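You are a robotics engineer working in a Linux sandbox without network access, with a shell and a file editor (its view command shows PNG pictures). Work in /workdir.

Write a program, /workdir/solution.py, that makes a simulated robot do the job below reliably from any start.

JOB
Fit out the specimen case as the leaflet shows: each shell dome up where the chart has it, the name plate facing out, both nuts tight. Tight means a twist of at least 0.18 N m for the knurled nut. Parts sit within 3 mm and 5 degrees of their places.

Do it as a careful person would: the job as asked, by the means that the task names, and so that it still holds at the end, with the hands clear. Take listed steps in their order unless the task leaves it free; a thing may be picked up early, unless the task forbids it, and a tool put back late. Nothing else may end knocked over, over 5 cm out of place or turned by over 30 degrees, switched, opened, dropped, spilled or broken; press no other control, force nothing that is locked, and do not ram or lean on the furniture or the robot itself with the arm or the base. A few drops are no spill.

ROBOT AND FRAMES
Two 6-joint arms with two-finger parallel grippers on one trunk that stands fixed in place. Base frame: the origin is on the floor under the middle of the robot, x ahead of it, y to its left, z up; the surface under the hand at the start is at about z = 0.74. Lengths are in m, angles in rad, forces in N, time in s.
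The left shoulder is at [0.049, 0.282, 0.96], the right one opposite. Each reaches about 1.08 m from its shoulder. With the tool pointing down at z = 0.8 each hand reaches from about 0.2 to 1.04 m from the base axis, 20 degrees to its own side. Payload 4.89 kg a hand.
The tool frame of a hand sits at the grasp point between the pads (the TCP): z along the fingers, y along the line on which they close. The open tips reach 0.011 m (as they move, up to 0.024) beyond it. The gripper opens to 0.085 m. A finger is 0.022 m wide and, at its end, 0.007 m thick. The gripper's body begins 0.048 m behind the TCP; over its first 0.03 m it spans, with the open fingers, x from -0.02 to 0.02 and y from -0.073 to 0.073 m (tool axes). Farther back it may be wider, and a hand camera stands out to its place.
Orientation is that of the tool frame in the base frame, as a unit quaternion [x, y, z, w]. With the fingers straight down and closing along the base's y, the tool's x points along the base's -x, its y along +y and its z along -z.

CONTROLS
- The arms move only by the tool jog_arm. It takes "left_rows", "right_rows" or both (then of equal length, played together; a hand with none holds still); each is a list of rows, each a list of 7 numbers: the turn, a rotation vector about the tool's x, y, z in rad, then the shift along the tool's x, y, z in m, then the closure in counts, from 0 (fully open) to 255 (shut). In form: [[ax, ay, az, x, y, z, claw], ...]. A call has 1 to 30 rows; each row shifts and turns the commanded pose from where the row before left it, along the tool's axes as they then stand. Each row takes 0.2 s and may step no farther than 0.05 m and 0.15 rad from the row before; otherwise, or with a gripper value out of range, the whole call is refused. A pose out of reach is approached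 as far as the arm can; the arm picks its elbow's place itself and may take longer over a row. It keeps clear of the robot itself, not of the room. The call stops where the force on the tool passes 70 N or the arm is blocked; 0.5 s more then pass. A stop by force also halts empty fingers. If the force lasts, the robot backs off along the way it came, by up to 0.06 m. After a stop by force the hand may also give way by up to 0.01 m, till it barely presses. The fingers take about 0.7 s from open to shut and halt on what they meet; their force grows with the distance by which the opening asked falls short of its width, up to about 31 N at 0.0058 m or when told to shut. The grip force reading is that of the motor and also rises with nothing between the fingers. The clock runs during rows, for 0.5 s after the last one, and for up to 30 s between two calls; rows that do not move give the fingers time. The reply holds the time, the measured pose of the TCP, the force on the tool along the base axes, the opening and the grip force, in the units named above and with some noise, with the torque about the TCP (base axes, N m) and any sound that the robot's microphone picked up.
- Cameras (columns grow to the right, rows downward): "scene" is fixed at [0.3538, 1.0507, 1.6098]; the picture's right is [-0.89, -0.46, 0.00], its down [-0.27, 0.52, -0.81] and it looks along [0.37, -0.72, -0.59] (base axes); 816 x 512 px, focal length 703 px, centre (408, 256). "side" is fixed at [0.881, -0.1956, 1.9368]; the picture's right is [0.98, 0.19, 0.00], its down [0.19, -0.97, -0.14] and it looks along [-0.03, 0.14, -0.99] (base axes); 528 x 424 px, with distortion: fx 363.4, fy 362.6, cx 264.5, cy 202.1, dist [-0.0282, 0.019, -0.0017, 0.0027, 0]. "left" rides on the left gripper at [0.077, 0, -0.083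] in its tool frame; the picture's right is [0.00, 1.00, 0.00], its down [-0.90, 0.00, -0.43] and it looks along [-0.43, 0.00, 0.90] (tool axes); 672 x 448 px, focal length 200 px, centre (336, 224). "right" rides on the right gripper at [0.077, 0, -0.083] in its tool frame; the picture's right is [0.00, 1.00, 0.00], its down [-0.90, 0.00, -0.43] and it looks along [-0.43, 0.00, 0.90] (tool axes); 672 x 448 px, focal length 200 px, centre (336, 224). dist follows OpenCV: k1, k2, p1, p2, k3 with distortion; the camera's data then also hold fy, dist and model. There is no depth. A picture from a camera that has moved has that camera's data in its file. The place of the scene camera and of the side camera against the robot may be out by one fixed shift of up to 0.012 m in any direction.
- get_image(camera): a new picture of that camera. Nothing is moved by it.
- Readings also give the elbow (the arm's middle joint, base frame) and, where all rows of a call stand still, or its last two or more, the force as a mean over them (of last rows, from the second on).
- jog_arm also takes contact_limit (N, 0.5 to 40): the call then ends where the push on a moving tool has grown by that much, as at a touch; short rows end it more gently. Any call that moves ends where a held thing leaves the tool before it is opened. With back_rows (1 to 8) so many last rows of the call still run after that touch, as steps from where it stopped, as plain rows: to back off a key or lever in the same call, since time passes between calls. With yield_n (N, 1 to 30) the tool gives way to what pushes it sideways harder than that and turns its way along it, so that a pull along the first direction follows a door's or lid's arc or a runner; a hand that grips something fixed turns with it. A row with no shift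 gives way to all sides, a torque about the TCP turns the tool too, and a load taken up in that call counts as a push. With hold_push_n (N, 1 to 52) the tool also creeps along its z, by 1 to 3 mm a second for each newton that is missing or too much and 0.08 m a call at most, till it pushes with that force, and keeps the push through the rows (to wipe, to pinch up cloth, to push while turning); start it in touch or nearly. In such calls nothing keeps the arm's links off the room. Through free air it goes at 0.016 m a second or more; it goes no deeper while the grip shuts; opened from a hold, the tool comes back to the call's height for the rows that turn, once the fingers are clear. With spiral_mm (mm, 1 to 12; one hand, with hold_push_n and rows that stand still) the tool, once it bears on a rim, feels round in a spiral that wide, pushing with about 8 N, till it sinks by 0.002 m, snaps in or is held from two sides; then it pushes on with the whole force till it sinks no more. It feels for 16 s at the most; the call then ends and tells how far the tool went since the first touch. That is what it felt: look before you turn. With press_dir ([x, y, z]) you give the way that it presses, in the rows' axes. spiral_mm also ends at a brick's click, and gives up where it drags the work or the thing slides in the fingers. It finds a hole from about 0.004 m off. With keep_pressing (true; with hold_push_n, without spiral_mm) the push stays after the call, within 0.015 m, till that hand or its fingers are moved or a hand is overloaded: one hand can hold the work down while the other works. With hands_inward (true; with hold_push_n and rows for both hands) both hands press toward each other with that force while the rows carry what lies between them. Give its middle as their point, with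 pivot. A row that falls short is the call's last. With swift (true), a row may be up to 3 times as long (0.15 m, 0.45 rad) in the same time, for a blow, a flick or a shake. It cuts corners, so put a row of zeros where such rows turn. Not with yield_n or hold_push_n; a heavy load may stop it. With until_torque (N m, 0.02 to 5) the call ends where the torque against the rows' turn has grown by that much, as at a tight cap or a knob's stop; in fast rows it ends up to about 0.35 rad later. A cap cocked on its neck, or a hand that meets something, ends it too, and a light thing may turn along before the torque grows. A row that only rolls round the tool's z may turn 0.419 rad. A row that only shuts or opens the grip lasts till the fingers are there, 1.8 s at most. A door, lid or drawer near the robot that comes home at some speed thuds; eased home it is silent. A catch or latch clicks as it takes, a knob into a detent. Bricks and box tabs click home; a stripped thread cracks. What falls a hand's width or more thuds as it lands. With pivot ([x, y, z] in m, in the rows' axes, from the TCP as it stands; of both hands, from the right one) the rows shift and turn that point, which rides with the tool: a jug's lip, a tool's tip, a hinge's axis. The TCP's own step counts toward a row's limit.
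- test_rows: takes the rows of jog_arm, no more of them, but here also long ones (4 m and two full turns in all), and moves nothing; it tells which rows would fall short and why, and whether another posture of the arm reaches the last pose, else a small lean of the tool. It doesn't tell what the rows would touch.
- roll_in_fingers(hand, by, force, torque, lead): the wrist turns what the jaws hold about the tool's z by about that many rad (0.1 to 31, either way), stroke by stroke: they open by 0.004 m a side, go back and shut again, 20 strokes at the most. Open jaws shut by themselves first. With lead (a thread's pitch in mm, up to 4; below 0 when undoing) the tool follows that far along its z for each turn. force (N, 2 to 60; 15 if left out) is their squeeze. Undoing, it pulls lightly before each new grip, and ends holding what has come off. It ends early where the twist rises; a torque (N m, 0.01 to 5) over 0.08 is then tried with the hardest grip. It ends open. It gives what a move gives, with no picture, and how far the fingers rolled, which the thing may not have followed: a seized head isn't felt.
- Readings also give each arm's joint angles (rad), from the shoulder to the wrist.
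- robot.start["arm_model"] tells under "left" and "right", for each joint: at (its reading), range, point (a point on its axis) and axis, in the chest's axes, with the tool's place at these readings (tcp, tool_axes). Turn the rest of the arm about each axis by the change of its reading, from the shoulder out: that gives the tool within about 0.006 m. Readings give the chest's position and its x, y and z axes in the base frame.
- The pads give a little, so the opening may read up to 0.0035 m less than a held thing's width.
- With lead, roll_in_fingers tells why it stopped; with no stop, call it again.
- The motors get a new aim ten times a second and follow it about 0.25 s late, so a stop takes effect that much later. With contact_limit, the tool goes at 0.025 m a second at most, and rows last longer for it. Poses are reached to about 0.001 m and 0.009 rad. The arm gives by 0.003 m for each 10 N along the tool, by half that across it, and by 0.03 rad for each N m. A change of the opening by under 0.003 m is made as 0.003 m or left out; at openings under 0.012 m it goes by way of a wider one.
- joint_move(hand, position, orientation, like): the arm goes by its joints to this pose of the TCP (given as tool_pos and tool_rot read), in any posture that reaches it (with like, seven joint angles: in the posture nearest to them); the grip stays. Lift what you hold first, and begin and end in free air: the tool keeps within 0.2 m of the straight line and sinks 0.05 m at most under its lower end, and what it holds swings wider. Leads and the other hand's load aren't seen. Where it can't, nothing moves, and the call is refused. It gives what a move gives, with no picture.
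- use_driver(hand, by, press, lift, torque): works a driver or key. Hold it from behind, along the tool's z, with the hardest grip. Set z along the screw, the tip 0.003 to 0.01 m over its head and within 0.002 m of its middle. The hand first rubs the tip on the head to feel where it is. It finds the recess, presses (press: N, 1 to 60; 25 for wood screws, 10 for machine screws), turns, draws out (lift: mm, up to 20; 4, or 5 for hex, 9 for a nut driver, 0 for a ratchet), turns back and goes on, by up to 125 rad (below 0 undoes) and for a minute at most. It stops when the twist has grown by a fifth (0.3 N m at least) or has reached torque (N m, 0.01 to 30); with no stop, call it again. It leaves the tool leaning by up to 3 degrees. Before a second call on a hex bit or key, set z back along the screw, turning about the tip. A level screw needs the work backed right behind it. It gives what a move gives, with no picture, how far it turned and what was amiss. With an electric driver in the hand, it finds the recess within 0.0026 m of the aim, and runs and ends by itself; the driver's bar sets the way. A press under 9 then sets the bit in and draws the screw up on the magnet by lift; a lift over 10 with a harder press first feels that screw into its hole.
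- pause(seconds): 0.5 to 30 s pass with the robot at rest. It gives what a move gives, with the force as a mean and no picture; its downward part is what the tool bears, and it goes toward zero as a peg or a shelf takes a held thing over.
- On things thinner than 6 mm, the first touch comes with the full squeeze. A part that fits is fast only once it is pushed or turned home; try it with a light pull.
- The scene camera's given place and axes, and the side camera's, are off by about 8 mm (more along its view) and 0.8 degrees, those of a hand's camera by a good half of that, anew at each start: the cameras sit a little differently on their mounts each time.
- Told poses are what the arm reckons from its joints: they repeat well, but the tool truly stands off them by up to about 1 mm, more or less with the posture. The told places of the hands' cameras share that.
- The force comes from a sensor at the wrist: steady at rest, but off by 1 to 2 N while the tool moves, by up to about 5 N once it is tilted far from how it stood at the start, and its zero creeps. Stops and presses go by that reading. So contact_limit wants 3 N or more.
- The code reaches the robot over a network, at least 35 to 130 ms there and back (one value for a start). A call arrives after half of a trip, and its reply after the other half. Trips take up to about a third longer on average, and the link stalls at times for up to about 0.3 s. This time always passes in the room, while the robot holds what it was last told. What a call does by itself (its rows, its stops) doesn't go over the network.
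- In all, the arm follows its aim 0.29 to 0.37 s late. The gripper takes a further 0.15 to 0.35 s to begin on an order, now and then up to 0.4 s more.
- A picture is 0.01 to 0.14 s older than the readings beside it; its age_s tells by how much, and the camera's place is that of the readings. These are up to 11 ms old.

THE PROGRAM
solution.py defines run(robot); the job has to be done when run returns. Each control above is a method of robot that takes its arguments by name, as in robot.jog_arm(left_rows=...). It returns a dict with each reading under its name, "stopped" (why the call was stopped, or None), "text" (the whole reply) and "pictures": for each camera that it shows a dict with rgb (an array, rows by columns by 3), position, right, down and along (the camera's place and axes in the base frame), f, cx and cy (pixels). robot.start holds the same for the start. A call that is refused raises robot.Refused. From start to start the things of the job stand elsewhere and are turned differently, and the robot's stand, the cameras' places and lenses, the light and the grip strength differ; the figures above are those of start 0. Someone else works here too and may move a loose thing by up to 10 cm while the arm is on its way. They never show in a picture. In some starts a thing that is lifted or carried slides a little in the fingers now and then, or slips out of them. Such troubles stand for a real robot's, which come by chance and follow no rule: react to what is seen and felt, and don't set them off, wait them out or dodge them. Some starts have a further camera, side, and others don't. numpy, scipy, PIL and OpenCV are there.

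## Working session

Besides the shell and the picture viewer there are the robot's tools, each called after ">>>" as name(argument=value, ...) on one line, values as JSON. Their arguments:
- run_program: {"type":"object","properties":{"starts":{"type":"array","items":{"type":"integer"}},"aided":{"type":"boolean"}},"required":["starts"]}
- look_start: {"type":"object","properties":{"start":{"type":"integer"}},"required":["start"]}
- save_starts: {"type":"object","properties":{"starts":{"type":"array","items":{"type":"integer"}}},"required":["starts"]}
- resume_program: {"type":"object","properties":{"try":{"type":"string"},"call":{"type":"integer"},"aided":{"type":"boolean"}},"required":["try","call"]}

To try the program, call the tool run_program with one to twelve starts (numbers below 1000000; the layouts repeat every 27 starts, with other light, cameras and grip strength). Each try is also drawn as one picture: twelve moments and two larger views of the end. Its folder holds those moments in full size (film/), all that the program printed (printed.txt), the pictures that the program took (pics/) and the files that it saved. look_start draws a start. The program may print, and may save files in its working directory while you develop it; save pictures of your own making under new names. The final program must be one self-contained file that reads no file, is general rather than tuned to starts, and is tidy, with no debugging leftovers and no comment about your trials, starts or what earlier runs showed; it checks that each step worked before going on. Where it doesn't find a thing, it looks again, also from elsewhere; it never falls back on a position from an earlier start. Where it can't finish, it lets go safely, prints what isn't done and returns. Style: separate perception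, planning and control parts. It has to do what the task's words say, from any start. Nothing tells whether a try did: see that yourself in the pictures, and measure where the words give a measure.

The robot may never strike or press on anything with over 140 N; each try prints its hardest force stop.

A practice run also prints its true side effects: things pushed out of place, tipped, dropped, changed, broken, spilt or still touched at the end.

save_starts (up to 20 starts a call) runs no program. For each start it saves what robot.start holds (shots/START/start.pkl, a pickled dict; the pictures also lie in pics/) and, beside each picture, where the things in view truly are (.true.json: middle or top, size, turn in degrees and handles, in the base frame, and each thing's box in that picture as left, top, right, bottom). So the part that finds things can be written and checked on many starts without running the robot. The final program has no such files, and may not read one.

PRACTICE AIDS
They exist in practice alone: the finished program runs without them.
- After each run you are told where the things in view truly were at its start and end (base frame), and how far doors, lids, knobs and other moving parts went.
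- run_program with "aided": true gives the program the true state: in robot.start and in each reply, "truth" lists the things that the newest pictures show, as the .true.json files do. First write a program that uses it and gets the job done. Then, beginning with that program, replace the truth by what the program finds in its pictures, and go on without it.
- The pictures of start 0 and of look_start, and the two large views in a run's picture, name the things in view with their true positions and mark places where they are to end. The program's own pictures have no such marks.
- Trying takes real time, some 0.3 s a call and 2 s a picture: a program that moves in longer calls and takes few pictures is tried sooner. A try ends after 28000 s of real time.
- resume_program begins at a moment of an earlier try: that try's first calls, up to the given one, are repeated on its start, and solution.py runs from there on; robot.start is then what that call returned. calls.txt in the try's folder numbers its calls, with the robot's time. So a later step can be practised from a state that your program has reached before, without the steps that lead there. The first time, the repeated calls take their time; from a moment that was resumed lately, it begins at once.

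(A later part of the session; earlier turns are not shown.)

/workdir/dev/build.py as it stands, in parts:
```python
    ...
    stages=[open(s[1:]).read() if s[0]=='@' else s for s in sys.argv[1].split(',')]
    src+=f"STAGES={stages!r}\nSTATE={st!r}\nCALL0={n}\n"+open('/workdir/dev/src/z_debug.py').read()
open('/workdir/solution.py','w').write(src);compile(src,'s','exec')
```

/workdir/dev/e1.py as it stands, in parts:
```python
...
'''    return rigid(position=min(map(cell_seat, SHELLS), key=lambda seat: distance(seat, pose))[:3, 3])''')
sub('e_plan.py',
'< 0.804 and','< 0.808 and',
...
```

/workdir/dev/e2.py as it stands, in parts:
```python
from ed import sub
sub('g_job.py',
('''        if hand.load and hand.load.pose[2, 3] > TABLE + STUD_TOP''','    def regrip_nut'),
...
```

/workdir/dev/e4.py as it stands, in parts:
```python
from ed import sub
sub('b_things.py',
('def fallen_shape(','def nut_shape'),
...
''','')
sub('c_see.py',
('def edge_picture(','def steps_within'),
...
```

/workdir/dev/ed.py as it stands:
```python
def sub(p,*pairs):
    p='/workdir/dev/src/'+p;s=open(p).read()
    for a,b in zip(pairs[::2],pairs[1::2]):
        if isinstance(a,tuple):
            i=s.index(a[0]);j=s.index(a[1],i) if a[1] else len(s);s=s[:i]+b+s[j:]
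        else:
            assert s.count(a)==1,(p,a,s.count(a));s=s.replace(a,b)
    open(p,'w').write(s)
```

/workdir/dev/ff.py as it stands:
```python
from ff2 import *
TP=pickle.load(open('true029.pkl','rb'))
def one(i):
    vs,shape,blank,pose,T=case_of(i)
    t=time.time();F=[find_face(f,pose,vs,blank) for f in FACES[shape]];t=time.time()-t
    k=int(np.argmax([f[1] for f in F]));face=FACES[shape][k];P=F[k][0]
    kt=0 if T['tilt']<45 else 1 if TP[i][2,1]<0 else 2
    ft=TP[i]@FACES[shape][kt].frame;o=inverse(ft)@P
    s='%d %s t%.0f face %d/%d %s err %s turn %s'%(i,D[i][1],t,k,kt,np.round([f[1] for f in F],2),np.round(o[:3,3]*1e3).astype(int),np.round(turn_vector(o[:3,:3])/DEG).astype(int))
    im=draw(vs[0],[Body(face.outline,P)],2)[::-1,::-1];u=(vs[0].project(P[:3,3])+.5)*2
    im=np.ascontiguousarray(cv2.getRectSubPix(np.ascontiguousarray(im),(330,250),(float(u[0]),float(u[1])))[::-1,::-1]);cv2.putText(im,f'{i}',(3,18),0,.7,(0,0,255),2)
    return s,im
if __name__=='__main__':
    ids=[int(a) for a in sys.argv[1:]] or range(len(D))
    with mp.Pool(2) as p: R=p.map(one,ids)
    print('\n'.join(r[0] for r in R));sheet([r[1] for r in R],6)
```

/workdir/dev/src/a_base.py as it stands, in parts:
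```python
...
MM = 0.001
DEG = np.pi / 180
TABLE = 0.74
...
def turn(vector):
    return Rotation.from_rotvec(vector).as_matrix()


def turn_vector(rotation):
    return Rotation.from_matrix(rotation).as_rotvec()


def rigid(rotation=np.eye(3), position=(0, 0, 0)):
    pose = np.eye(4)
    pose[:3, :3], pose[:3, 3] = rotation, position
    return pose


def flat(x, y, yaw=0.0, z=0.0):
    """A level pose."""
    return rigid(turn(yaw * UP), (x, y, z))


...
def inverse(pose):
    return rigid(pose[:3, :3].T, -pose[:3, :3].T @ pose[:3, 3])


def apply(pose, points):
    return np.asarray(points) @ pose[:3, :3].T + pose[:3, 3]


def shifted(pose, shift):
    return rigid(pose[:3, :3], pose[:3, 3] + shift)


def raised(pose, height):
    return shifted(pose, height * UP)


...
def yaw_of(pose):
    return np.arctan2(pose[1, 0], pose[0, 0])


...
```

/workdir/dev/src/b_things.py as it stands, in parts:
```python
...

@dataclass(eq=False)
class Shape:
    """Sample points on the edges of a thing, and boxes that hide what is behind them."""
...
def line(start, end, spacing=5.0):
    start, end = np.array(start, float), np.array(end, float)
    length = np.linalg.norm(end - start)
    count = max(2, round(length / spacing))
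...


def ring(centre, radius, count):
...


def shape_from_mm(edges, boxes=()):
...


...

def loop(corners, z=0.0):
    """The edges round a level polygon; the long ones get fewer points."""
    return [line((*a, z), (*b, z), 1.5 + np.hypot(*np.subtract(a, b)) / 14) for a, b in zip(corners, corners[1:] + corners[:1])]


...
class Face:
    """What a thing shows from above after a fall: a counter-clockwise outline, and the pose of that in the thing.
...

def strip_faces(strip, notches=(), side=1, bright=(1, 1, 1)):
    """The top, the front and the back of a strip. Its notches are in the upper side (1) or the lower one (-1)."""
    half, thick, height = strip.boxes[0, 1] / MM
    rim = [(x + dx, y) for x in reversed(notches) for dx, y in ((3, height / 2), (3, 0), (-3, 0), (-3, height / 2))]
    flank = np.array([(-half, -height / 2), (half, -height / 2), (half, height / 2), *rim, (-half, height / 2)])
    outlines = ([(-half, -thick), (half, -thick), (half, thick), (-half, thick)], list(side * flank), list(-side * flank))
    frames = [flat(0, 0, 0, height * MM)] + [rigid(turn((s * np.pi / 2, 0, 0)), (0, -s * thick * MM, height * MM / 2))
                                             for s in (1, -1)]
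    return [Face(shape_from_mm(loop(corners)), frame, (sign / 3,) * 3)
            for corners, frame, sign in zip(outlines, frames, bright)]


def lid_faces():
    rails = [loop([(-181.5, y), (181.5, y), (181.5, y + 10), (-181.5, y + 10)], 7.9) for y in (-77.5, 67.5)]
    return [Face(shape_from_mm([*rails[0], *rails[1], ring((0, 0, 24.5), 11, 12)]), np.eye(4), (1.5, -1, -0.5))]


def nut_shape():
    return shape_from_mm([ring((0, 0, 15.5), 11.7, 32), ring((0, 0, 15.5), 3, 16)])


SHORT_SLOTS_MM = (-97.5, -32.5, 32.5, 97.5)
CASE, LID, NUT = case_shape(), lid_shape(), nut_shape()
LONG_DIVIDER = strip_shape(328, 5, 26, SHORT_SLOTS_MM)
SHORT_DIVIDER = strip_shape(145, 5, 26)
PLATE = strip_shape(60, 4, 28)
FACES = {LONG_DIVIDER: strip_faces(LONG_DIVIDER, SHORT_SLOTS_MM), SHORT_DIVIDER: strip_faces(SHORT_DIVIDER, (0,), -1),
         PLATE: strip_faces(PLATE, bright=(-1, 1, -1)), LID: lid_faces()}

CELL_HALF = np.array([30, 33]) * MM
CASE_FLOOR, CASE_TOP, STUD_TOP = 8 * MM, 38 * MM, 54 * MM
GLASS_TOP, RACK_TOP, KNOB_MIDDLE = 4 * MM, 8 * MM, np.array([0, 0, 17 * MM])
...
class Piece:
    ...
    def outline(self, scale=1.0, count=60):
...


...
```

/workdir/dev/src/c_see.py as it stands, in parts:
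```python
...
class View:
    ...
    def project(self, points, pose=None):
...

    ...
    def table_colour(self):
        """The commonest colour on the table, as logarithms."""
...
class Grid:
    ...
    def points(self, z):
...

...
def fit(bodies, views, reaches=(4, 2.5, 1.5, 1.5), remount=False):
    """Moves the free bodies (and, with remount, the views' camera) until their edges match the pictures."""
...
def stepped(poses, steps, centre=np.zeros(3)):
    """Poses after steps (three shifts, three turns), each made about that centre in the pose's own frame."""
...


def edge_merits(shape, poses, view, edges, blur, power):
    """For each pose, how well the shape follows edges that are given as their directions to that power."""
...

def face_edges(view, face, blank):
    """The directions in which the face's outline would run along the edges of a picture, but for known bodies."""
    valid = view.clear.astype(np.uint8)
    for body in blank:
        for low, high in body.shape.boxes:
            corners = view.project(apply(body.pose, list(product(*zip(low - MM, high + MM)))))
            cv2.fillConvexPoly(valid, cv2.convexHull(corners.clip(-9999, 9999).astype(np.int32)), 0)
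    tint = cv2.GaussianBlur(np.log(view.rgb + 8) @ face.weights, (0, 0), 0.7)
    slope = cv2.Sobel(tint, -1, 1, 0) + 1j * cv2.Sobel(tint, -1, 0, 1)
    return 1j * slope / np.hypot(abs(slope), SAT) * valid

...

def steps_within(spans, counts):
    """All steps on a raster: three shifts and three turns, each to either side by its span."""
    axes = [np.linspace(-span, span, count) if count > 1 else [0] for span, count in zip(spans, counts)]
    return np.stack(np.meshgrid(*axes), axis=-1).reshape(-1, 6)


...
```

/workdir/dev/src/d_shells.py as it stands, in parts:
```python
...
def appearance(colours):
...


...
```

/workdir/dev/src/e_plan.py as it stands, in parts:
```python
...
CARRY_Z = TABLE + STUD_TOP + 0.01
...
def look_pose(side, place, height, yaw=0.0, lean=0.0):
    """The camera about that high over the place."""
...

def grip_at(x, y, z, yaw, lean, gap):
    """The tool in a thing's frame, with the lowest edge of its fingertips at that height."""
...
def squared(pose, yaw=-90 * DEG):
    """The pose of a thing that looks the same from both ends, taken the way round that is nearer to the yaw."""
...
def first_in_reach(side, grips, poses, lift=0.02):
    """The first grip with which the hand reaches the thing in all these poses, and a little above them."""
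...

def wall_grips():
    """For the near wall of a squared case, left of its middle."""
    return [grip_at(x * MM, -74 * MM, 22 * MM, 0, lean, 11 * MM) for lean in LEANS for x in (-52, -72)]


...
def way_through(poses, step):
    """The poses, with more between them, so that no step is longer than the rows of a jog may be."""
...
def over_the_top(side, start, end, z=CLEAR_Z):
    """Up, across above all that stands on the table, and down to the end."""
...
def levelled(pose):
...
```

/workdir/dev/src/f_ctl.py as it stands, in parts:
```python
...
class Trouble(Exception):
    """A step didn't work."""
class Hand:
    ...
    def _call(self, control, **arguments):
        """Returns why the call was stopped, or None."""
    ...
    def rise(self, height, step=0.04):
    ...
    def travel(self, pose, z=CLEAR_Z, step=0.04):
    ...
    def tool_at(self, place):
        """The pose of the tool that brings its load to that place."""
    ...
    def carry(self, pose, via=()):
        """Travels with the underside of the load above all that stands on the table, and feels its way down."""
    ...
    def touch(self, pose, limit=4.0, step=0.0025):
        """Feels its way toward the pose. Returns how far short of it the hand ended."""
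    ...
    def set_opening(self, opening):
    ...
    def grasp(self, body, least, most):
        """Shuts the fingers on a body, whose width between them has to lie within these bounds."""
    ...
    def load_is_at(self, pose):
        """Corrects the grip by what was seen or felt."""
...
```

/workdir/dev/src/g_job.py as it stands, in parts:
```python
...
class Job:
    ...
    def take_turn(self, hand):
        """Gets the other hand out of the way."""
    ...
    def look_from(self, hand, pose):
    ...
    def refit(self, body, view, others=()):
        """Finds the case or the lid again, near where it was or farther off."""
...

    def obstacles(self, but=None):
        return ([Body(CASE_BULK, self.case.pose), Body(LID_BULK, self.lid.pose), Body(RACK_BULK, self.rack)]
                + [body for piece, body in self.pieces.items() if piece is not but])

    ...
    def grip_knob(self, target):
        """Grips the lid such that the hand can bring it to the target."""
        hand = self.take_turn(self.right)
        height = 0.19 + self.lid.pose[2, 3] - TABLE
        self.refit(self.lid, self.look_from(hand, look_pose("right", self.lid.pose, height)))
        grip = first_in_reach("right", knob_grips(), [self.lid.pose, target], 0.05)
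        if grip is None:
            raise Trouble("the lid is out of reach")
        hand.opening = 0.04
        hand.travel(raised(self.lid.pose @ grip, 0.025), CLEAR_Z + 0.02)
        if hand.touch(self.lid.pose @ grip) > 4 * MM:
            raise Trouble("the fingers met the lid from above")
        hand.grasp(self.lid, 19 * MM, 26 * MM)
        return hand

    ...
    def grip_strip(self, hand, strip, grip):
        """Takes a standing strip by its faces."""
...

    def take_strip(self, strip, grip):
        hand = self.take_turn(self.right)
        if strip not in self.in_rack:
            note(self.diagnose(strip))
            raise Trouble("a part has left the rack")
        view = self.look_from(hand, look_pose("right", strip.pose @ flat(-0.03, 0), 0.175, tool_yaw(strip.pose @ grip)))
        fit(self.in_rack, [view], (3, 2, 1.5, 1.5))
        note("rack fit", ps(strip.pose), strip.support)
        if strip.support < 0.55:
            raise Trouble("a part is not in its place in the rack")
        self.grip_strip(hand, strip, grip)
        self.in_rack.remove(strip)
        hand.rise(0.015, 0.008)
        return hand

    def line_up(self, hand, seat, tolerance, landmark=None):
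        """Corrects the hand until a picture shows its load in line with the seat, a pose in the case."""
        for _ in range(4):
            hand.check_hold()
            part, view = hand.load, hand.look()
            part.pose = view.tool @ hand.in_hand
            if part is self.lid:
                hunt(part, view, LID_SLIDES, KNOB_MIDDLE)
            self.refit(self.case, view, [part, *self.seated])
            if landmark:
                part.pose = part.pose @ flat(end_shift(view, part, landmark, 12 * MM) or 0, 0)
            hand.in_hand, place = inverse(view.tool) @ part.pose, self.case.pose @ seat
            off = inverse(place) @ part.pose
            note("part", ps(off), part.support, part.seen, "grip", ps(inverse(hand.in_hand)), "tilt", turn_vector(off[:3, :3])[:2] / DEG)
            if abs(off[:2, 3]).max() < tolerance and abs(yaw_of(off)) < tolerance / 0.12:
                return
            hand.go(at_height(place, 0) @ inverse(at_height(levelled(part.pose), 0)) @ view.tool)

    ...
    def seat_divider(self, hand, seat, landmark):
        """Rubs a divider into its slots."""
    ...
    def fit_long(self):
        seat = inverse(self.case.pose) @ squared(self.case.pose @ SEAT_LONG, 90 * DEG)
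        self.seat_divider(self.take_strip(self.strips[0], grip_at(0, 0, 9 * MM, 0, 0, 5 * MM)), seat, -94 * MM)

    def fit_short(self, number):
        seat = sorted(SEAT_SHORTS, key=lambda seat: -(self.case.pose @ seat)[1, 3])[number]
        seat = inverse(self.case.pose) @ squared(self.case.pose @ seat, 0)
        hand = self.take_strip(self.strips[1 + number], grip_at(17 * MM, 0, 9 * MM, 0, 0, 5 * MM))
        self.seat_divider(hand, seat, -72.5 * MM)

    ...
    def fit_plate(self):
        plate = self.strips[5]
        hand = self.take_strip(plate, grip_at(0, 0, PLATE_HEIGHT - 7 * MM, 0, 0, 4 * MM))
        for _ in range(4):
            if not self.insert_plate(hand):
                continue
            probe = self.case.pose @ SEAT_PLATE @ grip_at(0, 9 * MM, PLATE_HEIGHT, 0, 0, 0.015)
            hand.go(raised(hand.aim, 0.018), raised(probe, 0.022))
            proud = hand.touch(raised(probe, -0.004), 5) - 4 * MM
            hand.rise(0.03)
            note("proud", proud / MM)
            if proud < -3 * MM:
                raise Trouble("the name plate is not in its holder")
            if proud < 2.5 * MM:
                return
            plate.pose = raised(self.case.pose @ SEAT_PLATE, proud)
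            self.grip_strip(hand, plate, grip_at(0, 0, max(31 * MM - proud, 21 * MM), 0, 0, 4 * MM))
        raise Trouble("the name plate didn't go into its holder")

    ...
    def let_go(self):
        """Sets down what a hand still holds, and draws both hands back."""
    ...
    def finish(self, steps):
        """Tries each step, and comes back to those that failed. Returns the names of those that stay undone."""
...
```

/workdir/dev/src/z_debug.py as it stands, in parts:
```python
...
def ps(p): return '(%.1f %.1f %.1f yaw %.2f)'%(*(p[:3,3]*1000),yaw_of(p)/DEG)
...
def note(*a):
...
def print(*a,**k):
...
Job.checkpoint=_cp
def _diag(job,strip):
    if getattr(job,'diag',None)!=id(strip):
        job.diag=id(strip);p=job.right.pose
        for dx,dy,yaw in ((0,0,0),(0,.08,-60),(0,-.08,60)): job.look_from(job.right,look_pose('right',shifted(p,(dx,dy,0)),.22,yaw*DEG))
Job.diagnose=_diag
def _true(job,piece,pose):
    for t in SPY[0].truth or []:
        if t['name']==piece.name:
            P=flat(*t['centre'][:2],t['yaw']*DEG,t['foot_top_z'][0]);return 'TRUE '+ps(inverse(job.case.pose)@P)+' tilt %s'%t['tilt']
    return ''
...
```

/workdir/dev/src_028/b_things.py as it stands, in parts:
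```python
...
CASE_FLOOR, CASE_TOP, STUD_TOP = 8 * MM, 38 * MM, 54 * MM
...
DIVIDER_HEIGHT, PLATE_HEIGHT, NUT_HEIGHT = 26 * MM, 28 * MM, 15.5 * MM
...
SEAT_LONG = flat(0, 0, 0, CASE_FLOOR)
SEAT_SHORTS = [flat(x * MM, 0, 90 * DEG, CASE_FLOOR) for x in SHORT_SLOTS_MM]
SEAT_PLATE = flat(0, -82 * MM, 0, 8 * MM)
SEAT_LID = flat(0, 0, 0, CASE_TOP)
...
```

```bash
cd /workdir/dev; cat > e5.py <<'E'
from ed import sub
sub('b_things.py',
'def strip_faces(strip, notches=(), side=1, bright=(1, 1, 1)):','''BRIGHT, SLATE, REDDISH = (0.2, 0.4, 0.4), (-1.2, 0, 0.7), (1.5, -1, -0.5)


def strip_faces(strip, notches=(), side=1, tints=(BRIGHT,) * 3):''',
'''    return [Face(shape_from_mm(loop(corners)), frame, (sign / 3,) * 3)
            for corners, frame, sign in zip(outlines, frames, bright)]''',
'''    return [Face(shape_from_mm(loop(corners)), frame, tint) for corners, frame, tint in zip(outlines, frames, tints)]''',
'np.eye(4), (1.5, -1, -0.5))]','np.eye(4), REDDISH)]',
'bright=(-1, 1, -1)','tints=(SLATE, BRIGHT, SLATE)')
sub('c_see.py','SAT=0.4','SAT=0.7')
E
python3 e5.py; OMP_NUM_THREADS=1 python3 ff.py 1 3 7 9 13 15 17 19 21 25 31 0 2 4 8 10 28 18
```

```text
1 5 t4 face 1/0 [0.46 0.62 0.33] err [-72  77 -12] turn [-10  -1   2]
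3 5 t4 face 0/2 [0.61 0.47 0.58] err [  88 -119   34] turn [ 10  51 157]
7 5 t5 face 2/0 [0.56 0.55 0.69] err [  0  -1 -14] turn [83 -1  1]
9 5 t4 face 2/2 [0.34 0.4  0.45] err [-1 -1 -4] turn [10 -6  1]
13 5 t4 face 0/0 [0.54 0.53 0.3 ] err [ 0  0 -1] turn [-10   0   0]
15 5 t4 face 1/1 [0.41 0.94 0.37] err [ 0  0 -2] turn [ 3 -1  0]
17 5 t4 face 0/0 [0.53 0.4  0.42] err [-126   92  -24] turn [45 -4 -1]
19 5 t4 face 0/2 [0.54 0.38 0.46] err [-209   80    9] turn [21  9  8]
21 5 t5 face 0/0 [0.72 0.34 0.4 ] err [ 0  0 -2] turn [-20   0   0]
25 5 t4 face 0/0 [0.57 0.5  0.37] err [-147   84   -6] turn [  7 -10  -3]
31 5 t5 face 0/0 [0.57 0.32 0.28] err [ 0  0 -1] turn [-25   4   1]
0 1 t7 face 1/1 [0.38 0.66 0.54] err [ 0 -1 -1] turn [ 8 -1 -1]
2 3 t7 face 2/2 [0.33 0.51 0.71] err [0 0 0] turn [-3  0  0]
4 2 t7 face 0/0 [0.66 0.38 0.3 ] err [ 0  0 -1] turn [ 1 -1  0]
8 0 t14 face 0/0 [0.66 0.47 0.25] err [1 0 0] turn [0 0 0]
10 1 t7 face 2/2 [0.39 0.51 0.63] err [0 0 0] turn [-2  0  0]
28 0 t13 face 0/0 [0.36 0.3  0.22] err [28  0  0] turn [-7  0  0]
18 3 t7 face 1/1 [0.58 0.72 0.49] err [ 0  0 -1] turn [ 5 -1  1]
```

```bash
cd /workdir/dev; cat > e6.py <<'E'
from ed import sub
s=open('src/c_see.py').read()
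i,j=s.index('def face_edges('),s.index('def steps_within')
open('src/c_see.py','w').write(s[:i]+s[j:])
sub('b_things.py',('def loop(','def nut_shape'),'',('FACES = {','\nCELL_HALF'),'')
open('src/d_tumbled.py','w').write('''# ---- Dividers, the plate and the lid after a fall: the outline of the face that is uppermost is looked for.


@dataclass
class Face:
    """A counter-clockwise outline, its pose in the thing, and the tint by which it stands out."""
    outline: Shape
    frame: np.ndarray
    tint: object


def lightness(colours):
    return colours.mean(axis=-1)


def slate(colours):
    return np.exp(-0.5 * (((appearance(colours) - (-0.95, 0.14, 0.13)) / (0.35, 0.12, 0.2)) ** 2).sum(axis=-1))


def loop(corners, z=0.0):
    """The edges round a level polygon; the long ones get their points more thinly."""
    pairs = zip(corners, np.roll(corners, -1, axis=0))
    return [line((*a, z), (*b, z), 1.5 + np.linalg.norm(b - a) / 14) for a, b in pairs]


def strip_faces(strip, notches=(), side=1, tints=(lightness,) * 3):
    """The top, the front and the back of a strip. Its notches are in the upper side (1) or the lower one (-1)."""
    half, thick, height = strip.boxes[0, 1] / MM
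    rim = [(x + dx, y) for x in reversed(notches) for dx, y in ((3, height / 2), (3, 0), (-3, 0), (-3, height / 2))]
    flank = side * np.array([(-half, -height / 2), (half, -height / 2), (half, height / 2), *rim, (-half, height / 2)])
    top = np.array([(-half, -thick), (half, -thick), (half, thick), (-half, thick)])
    frames = [rigid(turn((s * np.pi / 2, 0, 0)), (0, -s * thick * MM, height * MM / 2)) for s in (1, -1)]
    return [Face(shape_from_mm(loop(corners)), frame, tint)
            for corners, frame, tint in zip((top, flank, -flank), [flat(0, 0, 0, height * MM), *frames], tints)]


def lid_faces():
    rail = np.array([(-181.5, 67.5), (181.5, 67.5), (181.5, 77.5), (-181.5, 77.5)])
    return [Face(shape_from_mm([*loop(rail), *loop(-rail), ring((0, 0, 16.6), 11, 12)]), flat(0, 0, 0, 7.9 * MM), redness)]


FACES = {LONG_DIVIDER: strip_faces(LONG_DIVIDER, SHORT_SLOTS_MM), SHORT_DIVIDER: strip_faces(SHORT_DIVIDER, (0,), -1),
         PLATE: strip_faces(PLATE, tints=(slate, lightness, slate)), LID: lid_faces()}


def face_edges(view, face, blank):
    """The directions in which the face's outline would run along the edges of a picture, but for known bodies."""
    valid = view.clear.astype(np.uint8)
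    for body in blank:
        for low, high in body.shape.boxes:
            corners = view.project(apply(body.pose, list(product(*zip(low - MM, high + MM)))))
            cv2.fillConvexPoly(valid, cv2.convexHull(corners.clip(-9999, 9999).astype(np.int32)), 0)
    tint = face.tint(cv2.GaussianBlur(np.log(view.rgb + 8), (0, 0), 0.7) - view.table_colour())
    slope = cv2.Sobel(tint, -1, 1, 0) + 1j * cv2.Sobel(tint, -1, 0, 1)
    return 1j * slope / np.hypot(abs(slope), 0.4) * valid


def find_face(face, near, views, blank):
    """The merit and the pose of a face that lies about level near a pose: random poses are bettered step by step."""
    random, count = np.random.default_rng(0), 100000
    poses = np.tile(np.eye(4), (count, 1, 1))
    angles = random.normal(0, (18, 5, 10), (count, 3)) * DEG + (yaw_of(near), 0, 0)
    poses[:, :3, :3] = Rotation.from_euler("ZYX", angles).as_matrix()
    poses[:, :2, 3] = random.normal(near[:2, 3], 0.035, (count, 2))
    poses[:, 2, 3] = TABLE + face.frame[2, 3] * face.frame[2, 2] + random.triangular(0, 0.008, 0.055, count)
    length, width, _ = np.maximum(face.outline.points.max(axis=0), 0.012)
    spread = np.array([3, 1, 1, 1 / width, 1 / length, 1 / length]) * MM
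    edges = [face_edges(view, face, blank) for view in views]
    for blur, keep in zip((3, 2.5, 2, 2, 1.5, 1.5, 1.2, 1, 0.7, 0.5, 0.5), (700, 400, 300, 200, 100, 70, 50, 40, 30, 20, 1)):
        merits = np.mean([edge_merits(face.outline, poses, *pair, blur, 1) for pair in zip(views, edges)], axis=0)
        best = merits.reshape(-1, 50).argmax(axis=1) + np.arange(0, len(poses), 50)
        best = best[np.argsort(-merits[best])[:keep]]
        steps = random.normal(0, spread * blur, (keep * 50, 6)) * (random.random((keep * 50, 6)) < 0.4)
        poses, kept = stepped(poses[best].repeat(50, axis=0), steps), poses[best[0]]
    return merits[best[0]], kept


''')
E
python3 e6.py; sed -i 's/F=\[find_face(f,pose,vs,blank) for/F=[find_face(f,pose,vs,blank)[::-1] for/' ff.py; OMP_NUM_THREADS=1 python3 ff.py 1 3 7 9 13 15 17 19 21 25 31 28 8
```

```text
1 5 t6 face 1/0 [0.54 0.66 0.29] err [  3  85 -13] turn [-21  -2   1]
3 5 t6 face 2/2 [0.66 0.53 0.73] err [ 0  0 -2] turn [ -1  11 180]
7 5 t6 face 1/0 [0.49 0.63 0.36] err [-2 96 26] turn [-10   2  25]
9 5 t5 face 2/2 [0.39 0.44 0.67] err [ 1 -1 -2] turn [ 2 -2  1]
13 5 t5 face 0/0 [0.6  0.41 0.44] err [1 0 0] turn [-21  -1   0]
15 5 t6 face 1/1 [0.51 0.98 0.41] err [ 0  0 -1] turn [ 3 -1  0]
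17 5 t5 face 0/0 [0.58 0.45 0.44] err [-78 -53 -37] turn [49 -1  2]
19 5 t5 face 2/2 [0.6  0.44 0.77] err [ 0 -1 -1] turn [9 0 0]
21 5 t6 face 0/0 [0.82 0.45 0.43] err [ 1  0 -2] turn [-30   0   1]
25 5 t6 face 0/0 [0.59 0.57 0.36] err [0 0 0] turn [45 -1  0]
31 5 t6 face 0/0 [0.65 0.42 0.3 ] err [0 0 0] turn [24  4 -1]
28 0 t15 face 0/0 [0.46 0.33 0.27] err [2 0 1] turn [0 0 0]
8 0 t15 face 0/0 [0.7  0.48 0.29] err [1 0 0] turn [1 0 0]
```

```bash
cd /workdir/dev; cat > e7.py <<'E'
from ed import sub
sub('d_tumbled.py',
('def slate(','def loop'),
'''def likeness(colour, spread):
    return lambda colours: np.exp(-0.5 * (((appearance(colours) - colour) / spread) ** 2).sum(axis=-1))


SLATE, WHITE = likeness((-0.95, 0.14, 0.13), (0.35, 0.12, 0.2)), likeness((0.35, -0.05, -0.09), (0.2, 0.08, 0.12))


''','(slate, lightness, slate)','(SLATE, WHITE, SLATE)',
'''        best = merits.reshape''','''        merits -= 0.4 * (1 - poses[:, 2, 2])
        best = merits.reshape''')
E
python3 e7.py; OMP_NUM_THREADS=1 python3 ff.py 1 3 7 9 13 15 17 19 21 25 31 0 2 18 10
```

```text
1 5 t6 face 0/0 [0.54 0.22 0.29] err [0 0 0] turn [ 0 -1  0]
3 5 t6 face 2/2 [0.68 0.32 0.73] err [ 0  0 -2] turn [  0  11 179]
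7 5 t6 face 0/0 [0.4  0.2  0.35] err [ 19 -30 -23] turn [27 -2  0]
9 5 t6 face 2/2 [0.4  0.24 0.64] err [ 2 -1 -2] turn [ 2 -1  1]
13 5 t6 face 0/0 [0.58 0.21 0.4 ] err [1 0 0] turn [0 2 0]
15 5 t6 face 1/1 [0.48 0.96 0.41] err [ 0  0 -1] turn [ 2 -1  0]
17 5 t6 face 0/0 [0.51 0.25 0.4 ] err [-95 -53 -38] turn [-20  -2   0]
19 5 t6 face 2/2 [0.59 0.3  0.74] err [ 0 -1 -1] turn [7 1 0]
21 5 t5 face 0/0 [0.79 0.26 0.37] err [ 1  0 -2] turn [-20  -1   0]
25 5 t5 face 0/0 [0.56 0.31 0.35] err [ 0  0 -1] turn [-8  0  0]
31 5 t6 face 0/0 [0.64 0.32 0.25] err [0 0 0] turn [-12   4   0]
0 1 t8 face 1/1 [0.45 0.7  0.58] err [ 0 -1 -1] turn [ 9 -1 -1]
2 3 t8 face 2/2 [0.37 0.53 0.73] err [ 0 -1  0] turn [-2  0  1]
18 3 t8 face 1/1 [0.66 0.76 0.53] err [ 0  0 -1] turn [ 1 -1  0]
10 1 t8 face 2/2 [0.43 0.54 0.65] err [0 0 0] turn [-1  0  0]
```

```bash
cd /workdir/dev; cat > e8.py <<'E'
from ed import sub
sub('d_tumbled.py',
'''    frames = [rigid(turn((s * np.pi / 2, 0, 0)), (0, -s * thick * MM, height * MM / 2)) for s in (1, -1)]
''','''    front = rigid(turn((np.pi / 2, 0, 0)), (0, -thick * MM, height * MM / 2))
    frames = flat(0, 0, 0, height * MM), front, flat(0, 0, np.pi) @ front
''',
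'''    return [Face(shape_from_mm(loop(corners)), frame, tint)
            for corners, frame, tint in zip((top, flank, -flank), [flat(0, 0, 0, height * MM), *frames], tints)]''',
'''    return [Face(shape_from_mm(loop(corners)), *rest) for corners, *rest in zip((top, flank, flank), frames, tints)]''',
'+ (yaw_of(near), 0, 0)','+ (yaw_of(near @ face.frame), 0, 0)',
'''    return merits[best[0]], kept
''','''    return merits[best[0]], kept


def find_fallen(body, views, blank):
    """The face that a fallen body shows uppermost, with its merit and its pose."""
    return max(((face, *find_face(face, body.pose, views, blank)) for face in FACES[body.shape]), key=lambda found: found[1])
''')
sub('e_plan.py',
'''def wall_grips():''','''def face_grip(strip, along=0.0, yaw=0.0, lean=0.0):
    """By the faces of a standing strip, as low as its seat allows."""
    return grip_at(along, 0, PLATE_HEIGHT - 7 * MM if strip.shape is PLATE else 9 * MM, yaw, lean, 5 * MM)


OFF_CENTRE = 17 * MM
HAND_OVER = rigid(turn((45 * DEG, 0, 0)), (0.72, 0, TABLE + 0.11))


def edge_grips(strip, face):
    """Across a lying strip, in the frame of its upper face; they leave room for a grip off its centre."""
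    half, thick, height = strip.shape.boxes[0, 1]
    return [first_in_reach("right", [grip_at(x * face.frame[0, 0], 0, -2 * thick, 0, lean, height)
                                     for lean in (0, 6 * DEG, -6 * DEG)], [strip.pose @ face.frame])
            for x in (-23 * MM, -45 * MM, 57 * MM) if abs(x) < half]


def wall_grips():''')
sub('g_job.py',
'''        height = 0.19 + self.lid.pose[2, 3] - TABLE
        self.refit(self.lid, self.look_from(hand, look_pose("right", self.lid.pose, height)))
''','''        height = self.lid.pose[2, 3] - TABLE
        if min(abs(height), abs(height - CASE_TOP)) > 2 * MM:
            self.find_again(self.lid)
        else:
            self.refit(self.lid, self.look_from(hand, look_pose("right", self.lid.pose, 0.19 + height)))
''',
'''    def obstacles(self, but=None):''','''    def find_again(self, body):
        """Finds a strip or the lid that has left its place or the fingers. Returns its uppermost face."""
        stations = ((0, 0, 0.2), (0, 0.09, 0.175), (0, -0.09, 0.175), (-0.07, 0, 0.175))
        views = [self.look_from(self.right, look_pose("right", shifted(body.pose, (dx, dy, 0)), height))
                 for dx, dy, height in stations]
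        face, merit, pose = find_fallen(body, views, self.in_rack + self.seated)
        note("fallen", FACES[body.shape].index(face), merit, ps(pose), "tilt", turn_vector(levelled(pose)[:3, :3].T @ pose[:3, :3]) / DEG, "from", ps(body.pose))
        if merit < 0.3:
            raise Trouble("a part that is not in its place wasn't found")
        if body is not self.lid and face is FACES[body.shape][0]:
            pose = levelled(pose)
        body.pose = pose @ inverse(face.frame)
        return face

    def obstacles(self, but=None):''',
('    def take_strip(self','    def line_up('),
'''    def take_by_edges(self, strip, face):
        hand, width = self.right, strip.shape.boxes[0, 1, 2]
        hand.opening = width + 0.012
        for grip in edge_grips(strip, face):
            if grip is not None:
                tool = strip.pose @ face.frame @ grip
                hand.travel(tool @ flat(0, 0, 0, -0.025))
                short = hand.touch(tool @ flat(0, 0, 0, 0.001), 3)
                note("edges", short / MM)
                if short < 3.5 * MM:
                    hand.rise(0.0004)
                    hand.grasp(strip, width - 4 * MM, width + 3 * MM)
                    return
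        raise Trouble("the fingers found no room beside a fallen part")

    def take_lying(self, strip, face, seat):
        """The right hand lifts a lying strip by its edges and tilts it; the left takes it over by its faces."""
        right, left = self.right, self.left
        if strip.shape is not PLATE:
            front = FACES[strip.shape][1]
            strip.pose, face = strip.pose @ face.frame @ inverse(front.frame), front
        grips = [face_grip(strip, OFF_CENTRE, yaw_of(face.frame), lean * DEG) for lean in (0, 6, -6, 12, -12)]
        grip = first_in_reach("left", grips, [self.case.pose @ seat], 0.05)
        if grip is None:
            raise Trouble("the place for a fallen part is out of reach")
        self.take_by_edges(strip, face)
        right.carry(right.tool_at(HAND_OVER @ inverse(face.frame)))
        left.opening = 0.018
        left.travel(strip.pose @ grip @ flat(0, 0, 0, -0.04))
        left.touch(strip.pose @ grip, step=0.004)
        left.grasp(strip, 2.5 * MM, 6.5 * MM)
        right.set_opening(right.gap + 0.01)
        right.go(right.aim @ flat(0, 0, 0, -0.04))
        left.load_is_at(left.pose @ inverse(grip))
        return self.take_turn(left)

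    def take_strip(self, strip, seat, along=0.0):
        """Returns the hand that holds the strip by its faces."""
        hand, grip = self.take_turn(self.right), face_grip(strip, along)
        if strip in self.in_rack:
            view = self.look_from(hand, look_pose("right", strip.pose @ flat(-0.03, 0), 0.175, yaw_of(strip.pose)))
            fit(self.in_rack, [view], (3, 2, 1.5, 1.5))
            note("rack fit", ps(strip.pose), strip.support)
        undisturbed = strip in self.in_rack and strip.support > 0.55
        self.in_rack = [other for other in self.in_rack if other is not strip]
        if not undisturbed:
            face = self.find_again(strip)
            if face is not FACES[strip.shape][0]:
                return self.take_lying(strip, face, seat)
        self.grip_strip(hand, strip, grip)
        hand.rise(0.015, 0.008)
        return hand

''',
'self.take_strip(self.strips[0], grip_at(0, 0, 9 * MM, 0, 0, 5 * MM))','self.take_strip(self.strips[0], seat)',
'''        hand = self.take_strip(self.strips[1 + number], grip_at(17 * MM, 0, 9 * MM, 0, 0, 5 * MM))
        self.seat_divider(hand, seat, -72.5 * MM)''','''        self.seat_divider(self.take_strip(self.strips[1 + number], seat, OFF_CENTRE), seat, -72.5 * MM)''',
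'self.take_strip(plate, grip_at(0, 0, PLATE_HEIGHT - 7 * MM, 0, 0, 4 * MM))','self.take_strip(plate, SEAT_PLATE)',
'''                raise Trouble("the name plate is not in its holder")''','''                raise Trouble("the name plate is not in its holder")''')
sub('d_tumbled.py','@dataclass\nclass Face','@dataclass(eq=False)\nclass Face')
sub('z_debug.py',('def _diag(','def _true('),'')
E
python3 e8.py
cat > x_sdrop.py <<'E'
rng=np.random.default_rng(int(self.case.pose[0,3]*1e6)+SEED)
def drop(tag,body,goal,lo=3):
    z=CARRY_Z+goal[2,3]-(goal@R.in_hand)[2,3]
    way=way_through([R.aim]+over_the_top('right',R.aim,goal,z)[:-1],.02)
    k=int(rng.integers(lo,max(lo+1,min(12,len(way)-1))))
    steps=[inverse(a)@b for a,b in zip(way,way[1:])][:k+1]
    rows=[[*map(float,turn_vector(s[:3,:3])),*map(float,s[:3,3]),255 if i<k-1 else (200 if body is not self.lid else 150)] for i,s in enumerate(steps)]
    R._call(R.robot.jog_arm,right_rows=rows);R.aim=R.pose;R.load=None;R.opening=R.gap
    note('DROP',tag,k,ps(body.pose))
def go(*step):
    if self.finish([step]): print('FAILED',step[0])
def pre(f):
    try: f()
    except Trouble as t: print('pre',t);self.let_go()
if rng.random()<.4:
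    def f():
        self.grip_knob(squared(self.case_start));drop('lid',self.lid,R.tool_at(shifted(self.work,(.02,-.22,.066))))
    pre(f)
go('case',self.bring_case_near)
for h in (L,R): go('cam',self.recalibrate,h)
for i in range(5):
    if i==0: seat=squared(self.case.pose@SEAT_LONG,90*DEG)
    else: seat=squared(self.case.pose@sorted(SEAT_SHORTS,key=lambda s:-(self.case.pose@s)[1,3])[i-1],0)
    def f():
        self.take_strip(self.strips[i],inverse(self.case.pose)@seat,OFF_CENTRE*(i>0));drop(str(i),self.strips[i],raised(R.tool_at(seat),.042))
    if rng.random()<.6: pre(f)
    go('long',self.fit_long) if i==0 else go('short %d'%i,self.fit_short,i-1)
def f():
    self.take_strip(self.strips[5],SEAT_PLATE);drop('5',self.strips[5],R.tool_at(self.case.pose@flat(0,-.076,0,.05)))
pre(f);go('plate',self.fit_plate)
if rng.random()<.6:
    def f():
        seat=squared(self.case.pose@SEAT_LID);self.grip_knob(seat);drop('lid',self.lid,raised(R.tool_at(seat),.022))
    pre(f);go('lid',self.fit_lid)
E
sed -i '1i SEED=0' x_sdrop.py; python3 build.py survey:survey,@x_sdrop.py 2>&1 | tail -3; grep -n "job.case is None" src/z_debug.py
```

```text
77:                if not on and job.case is None: continue
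```

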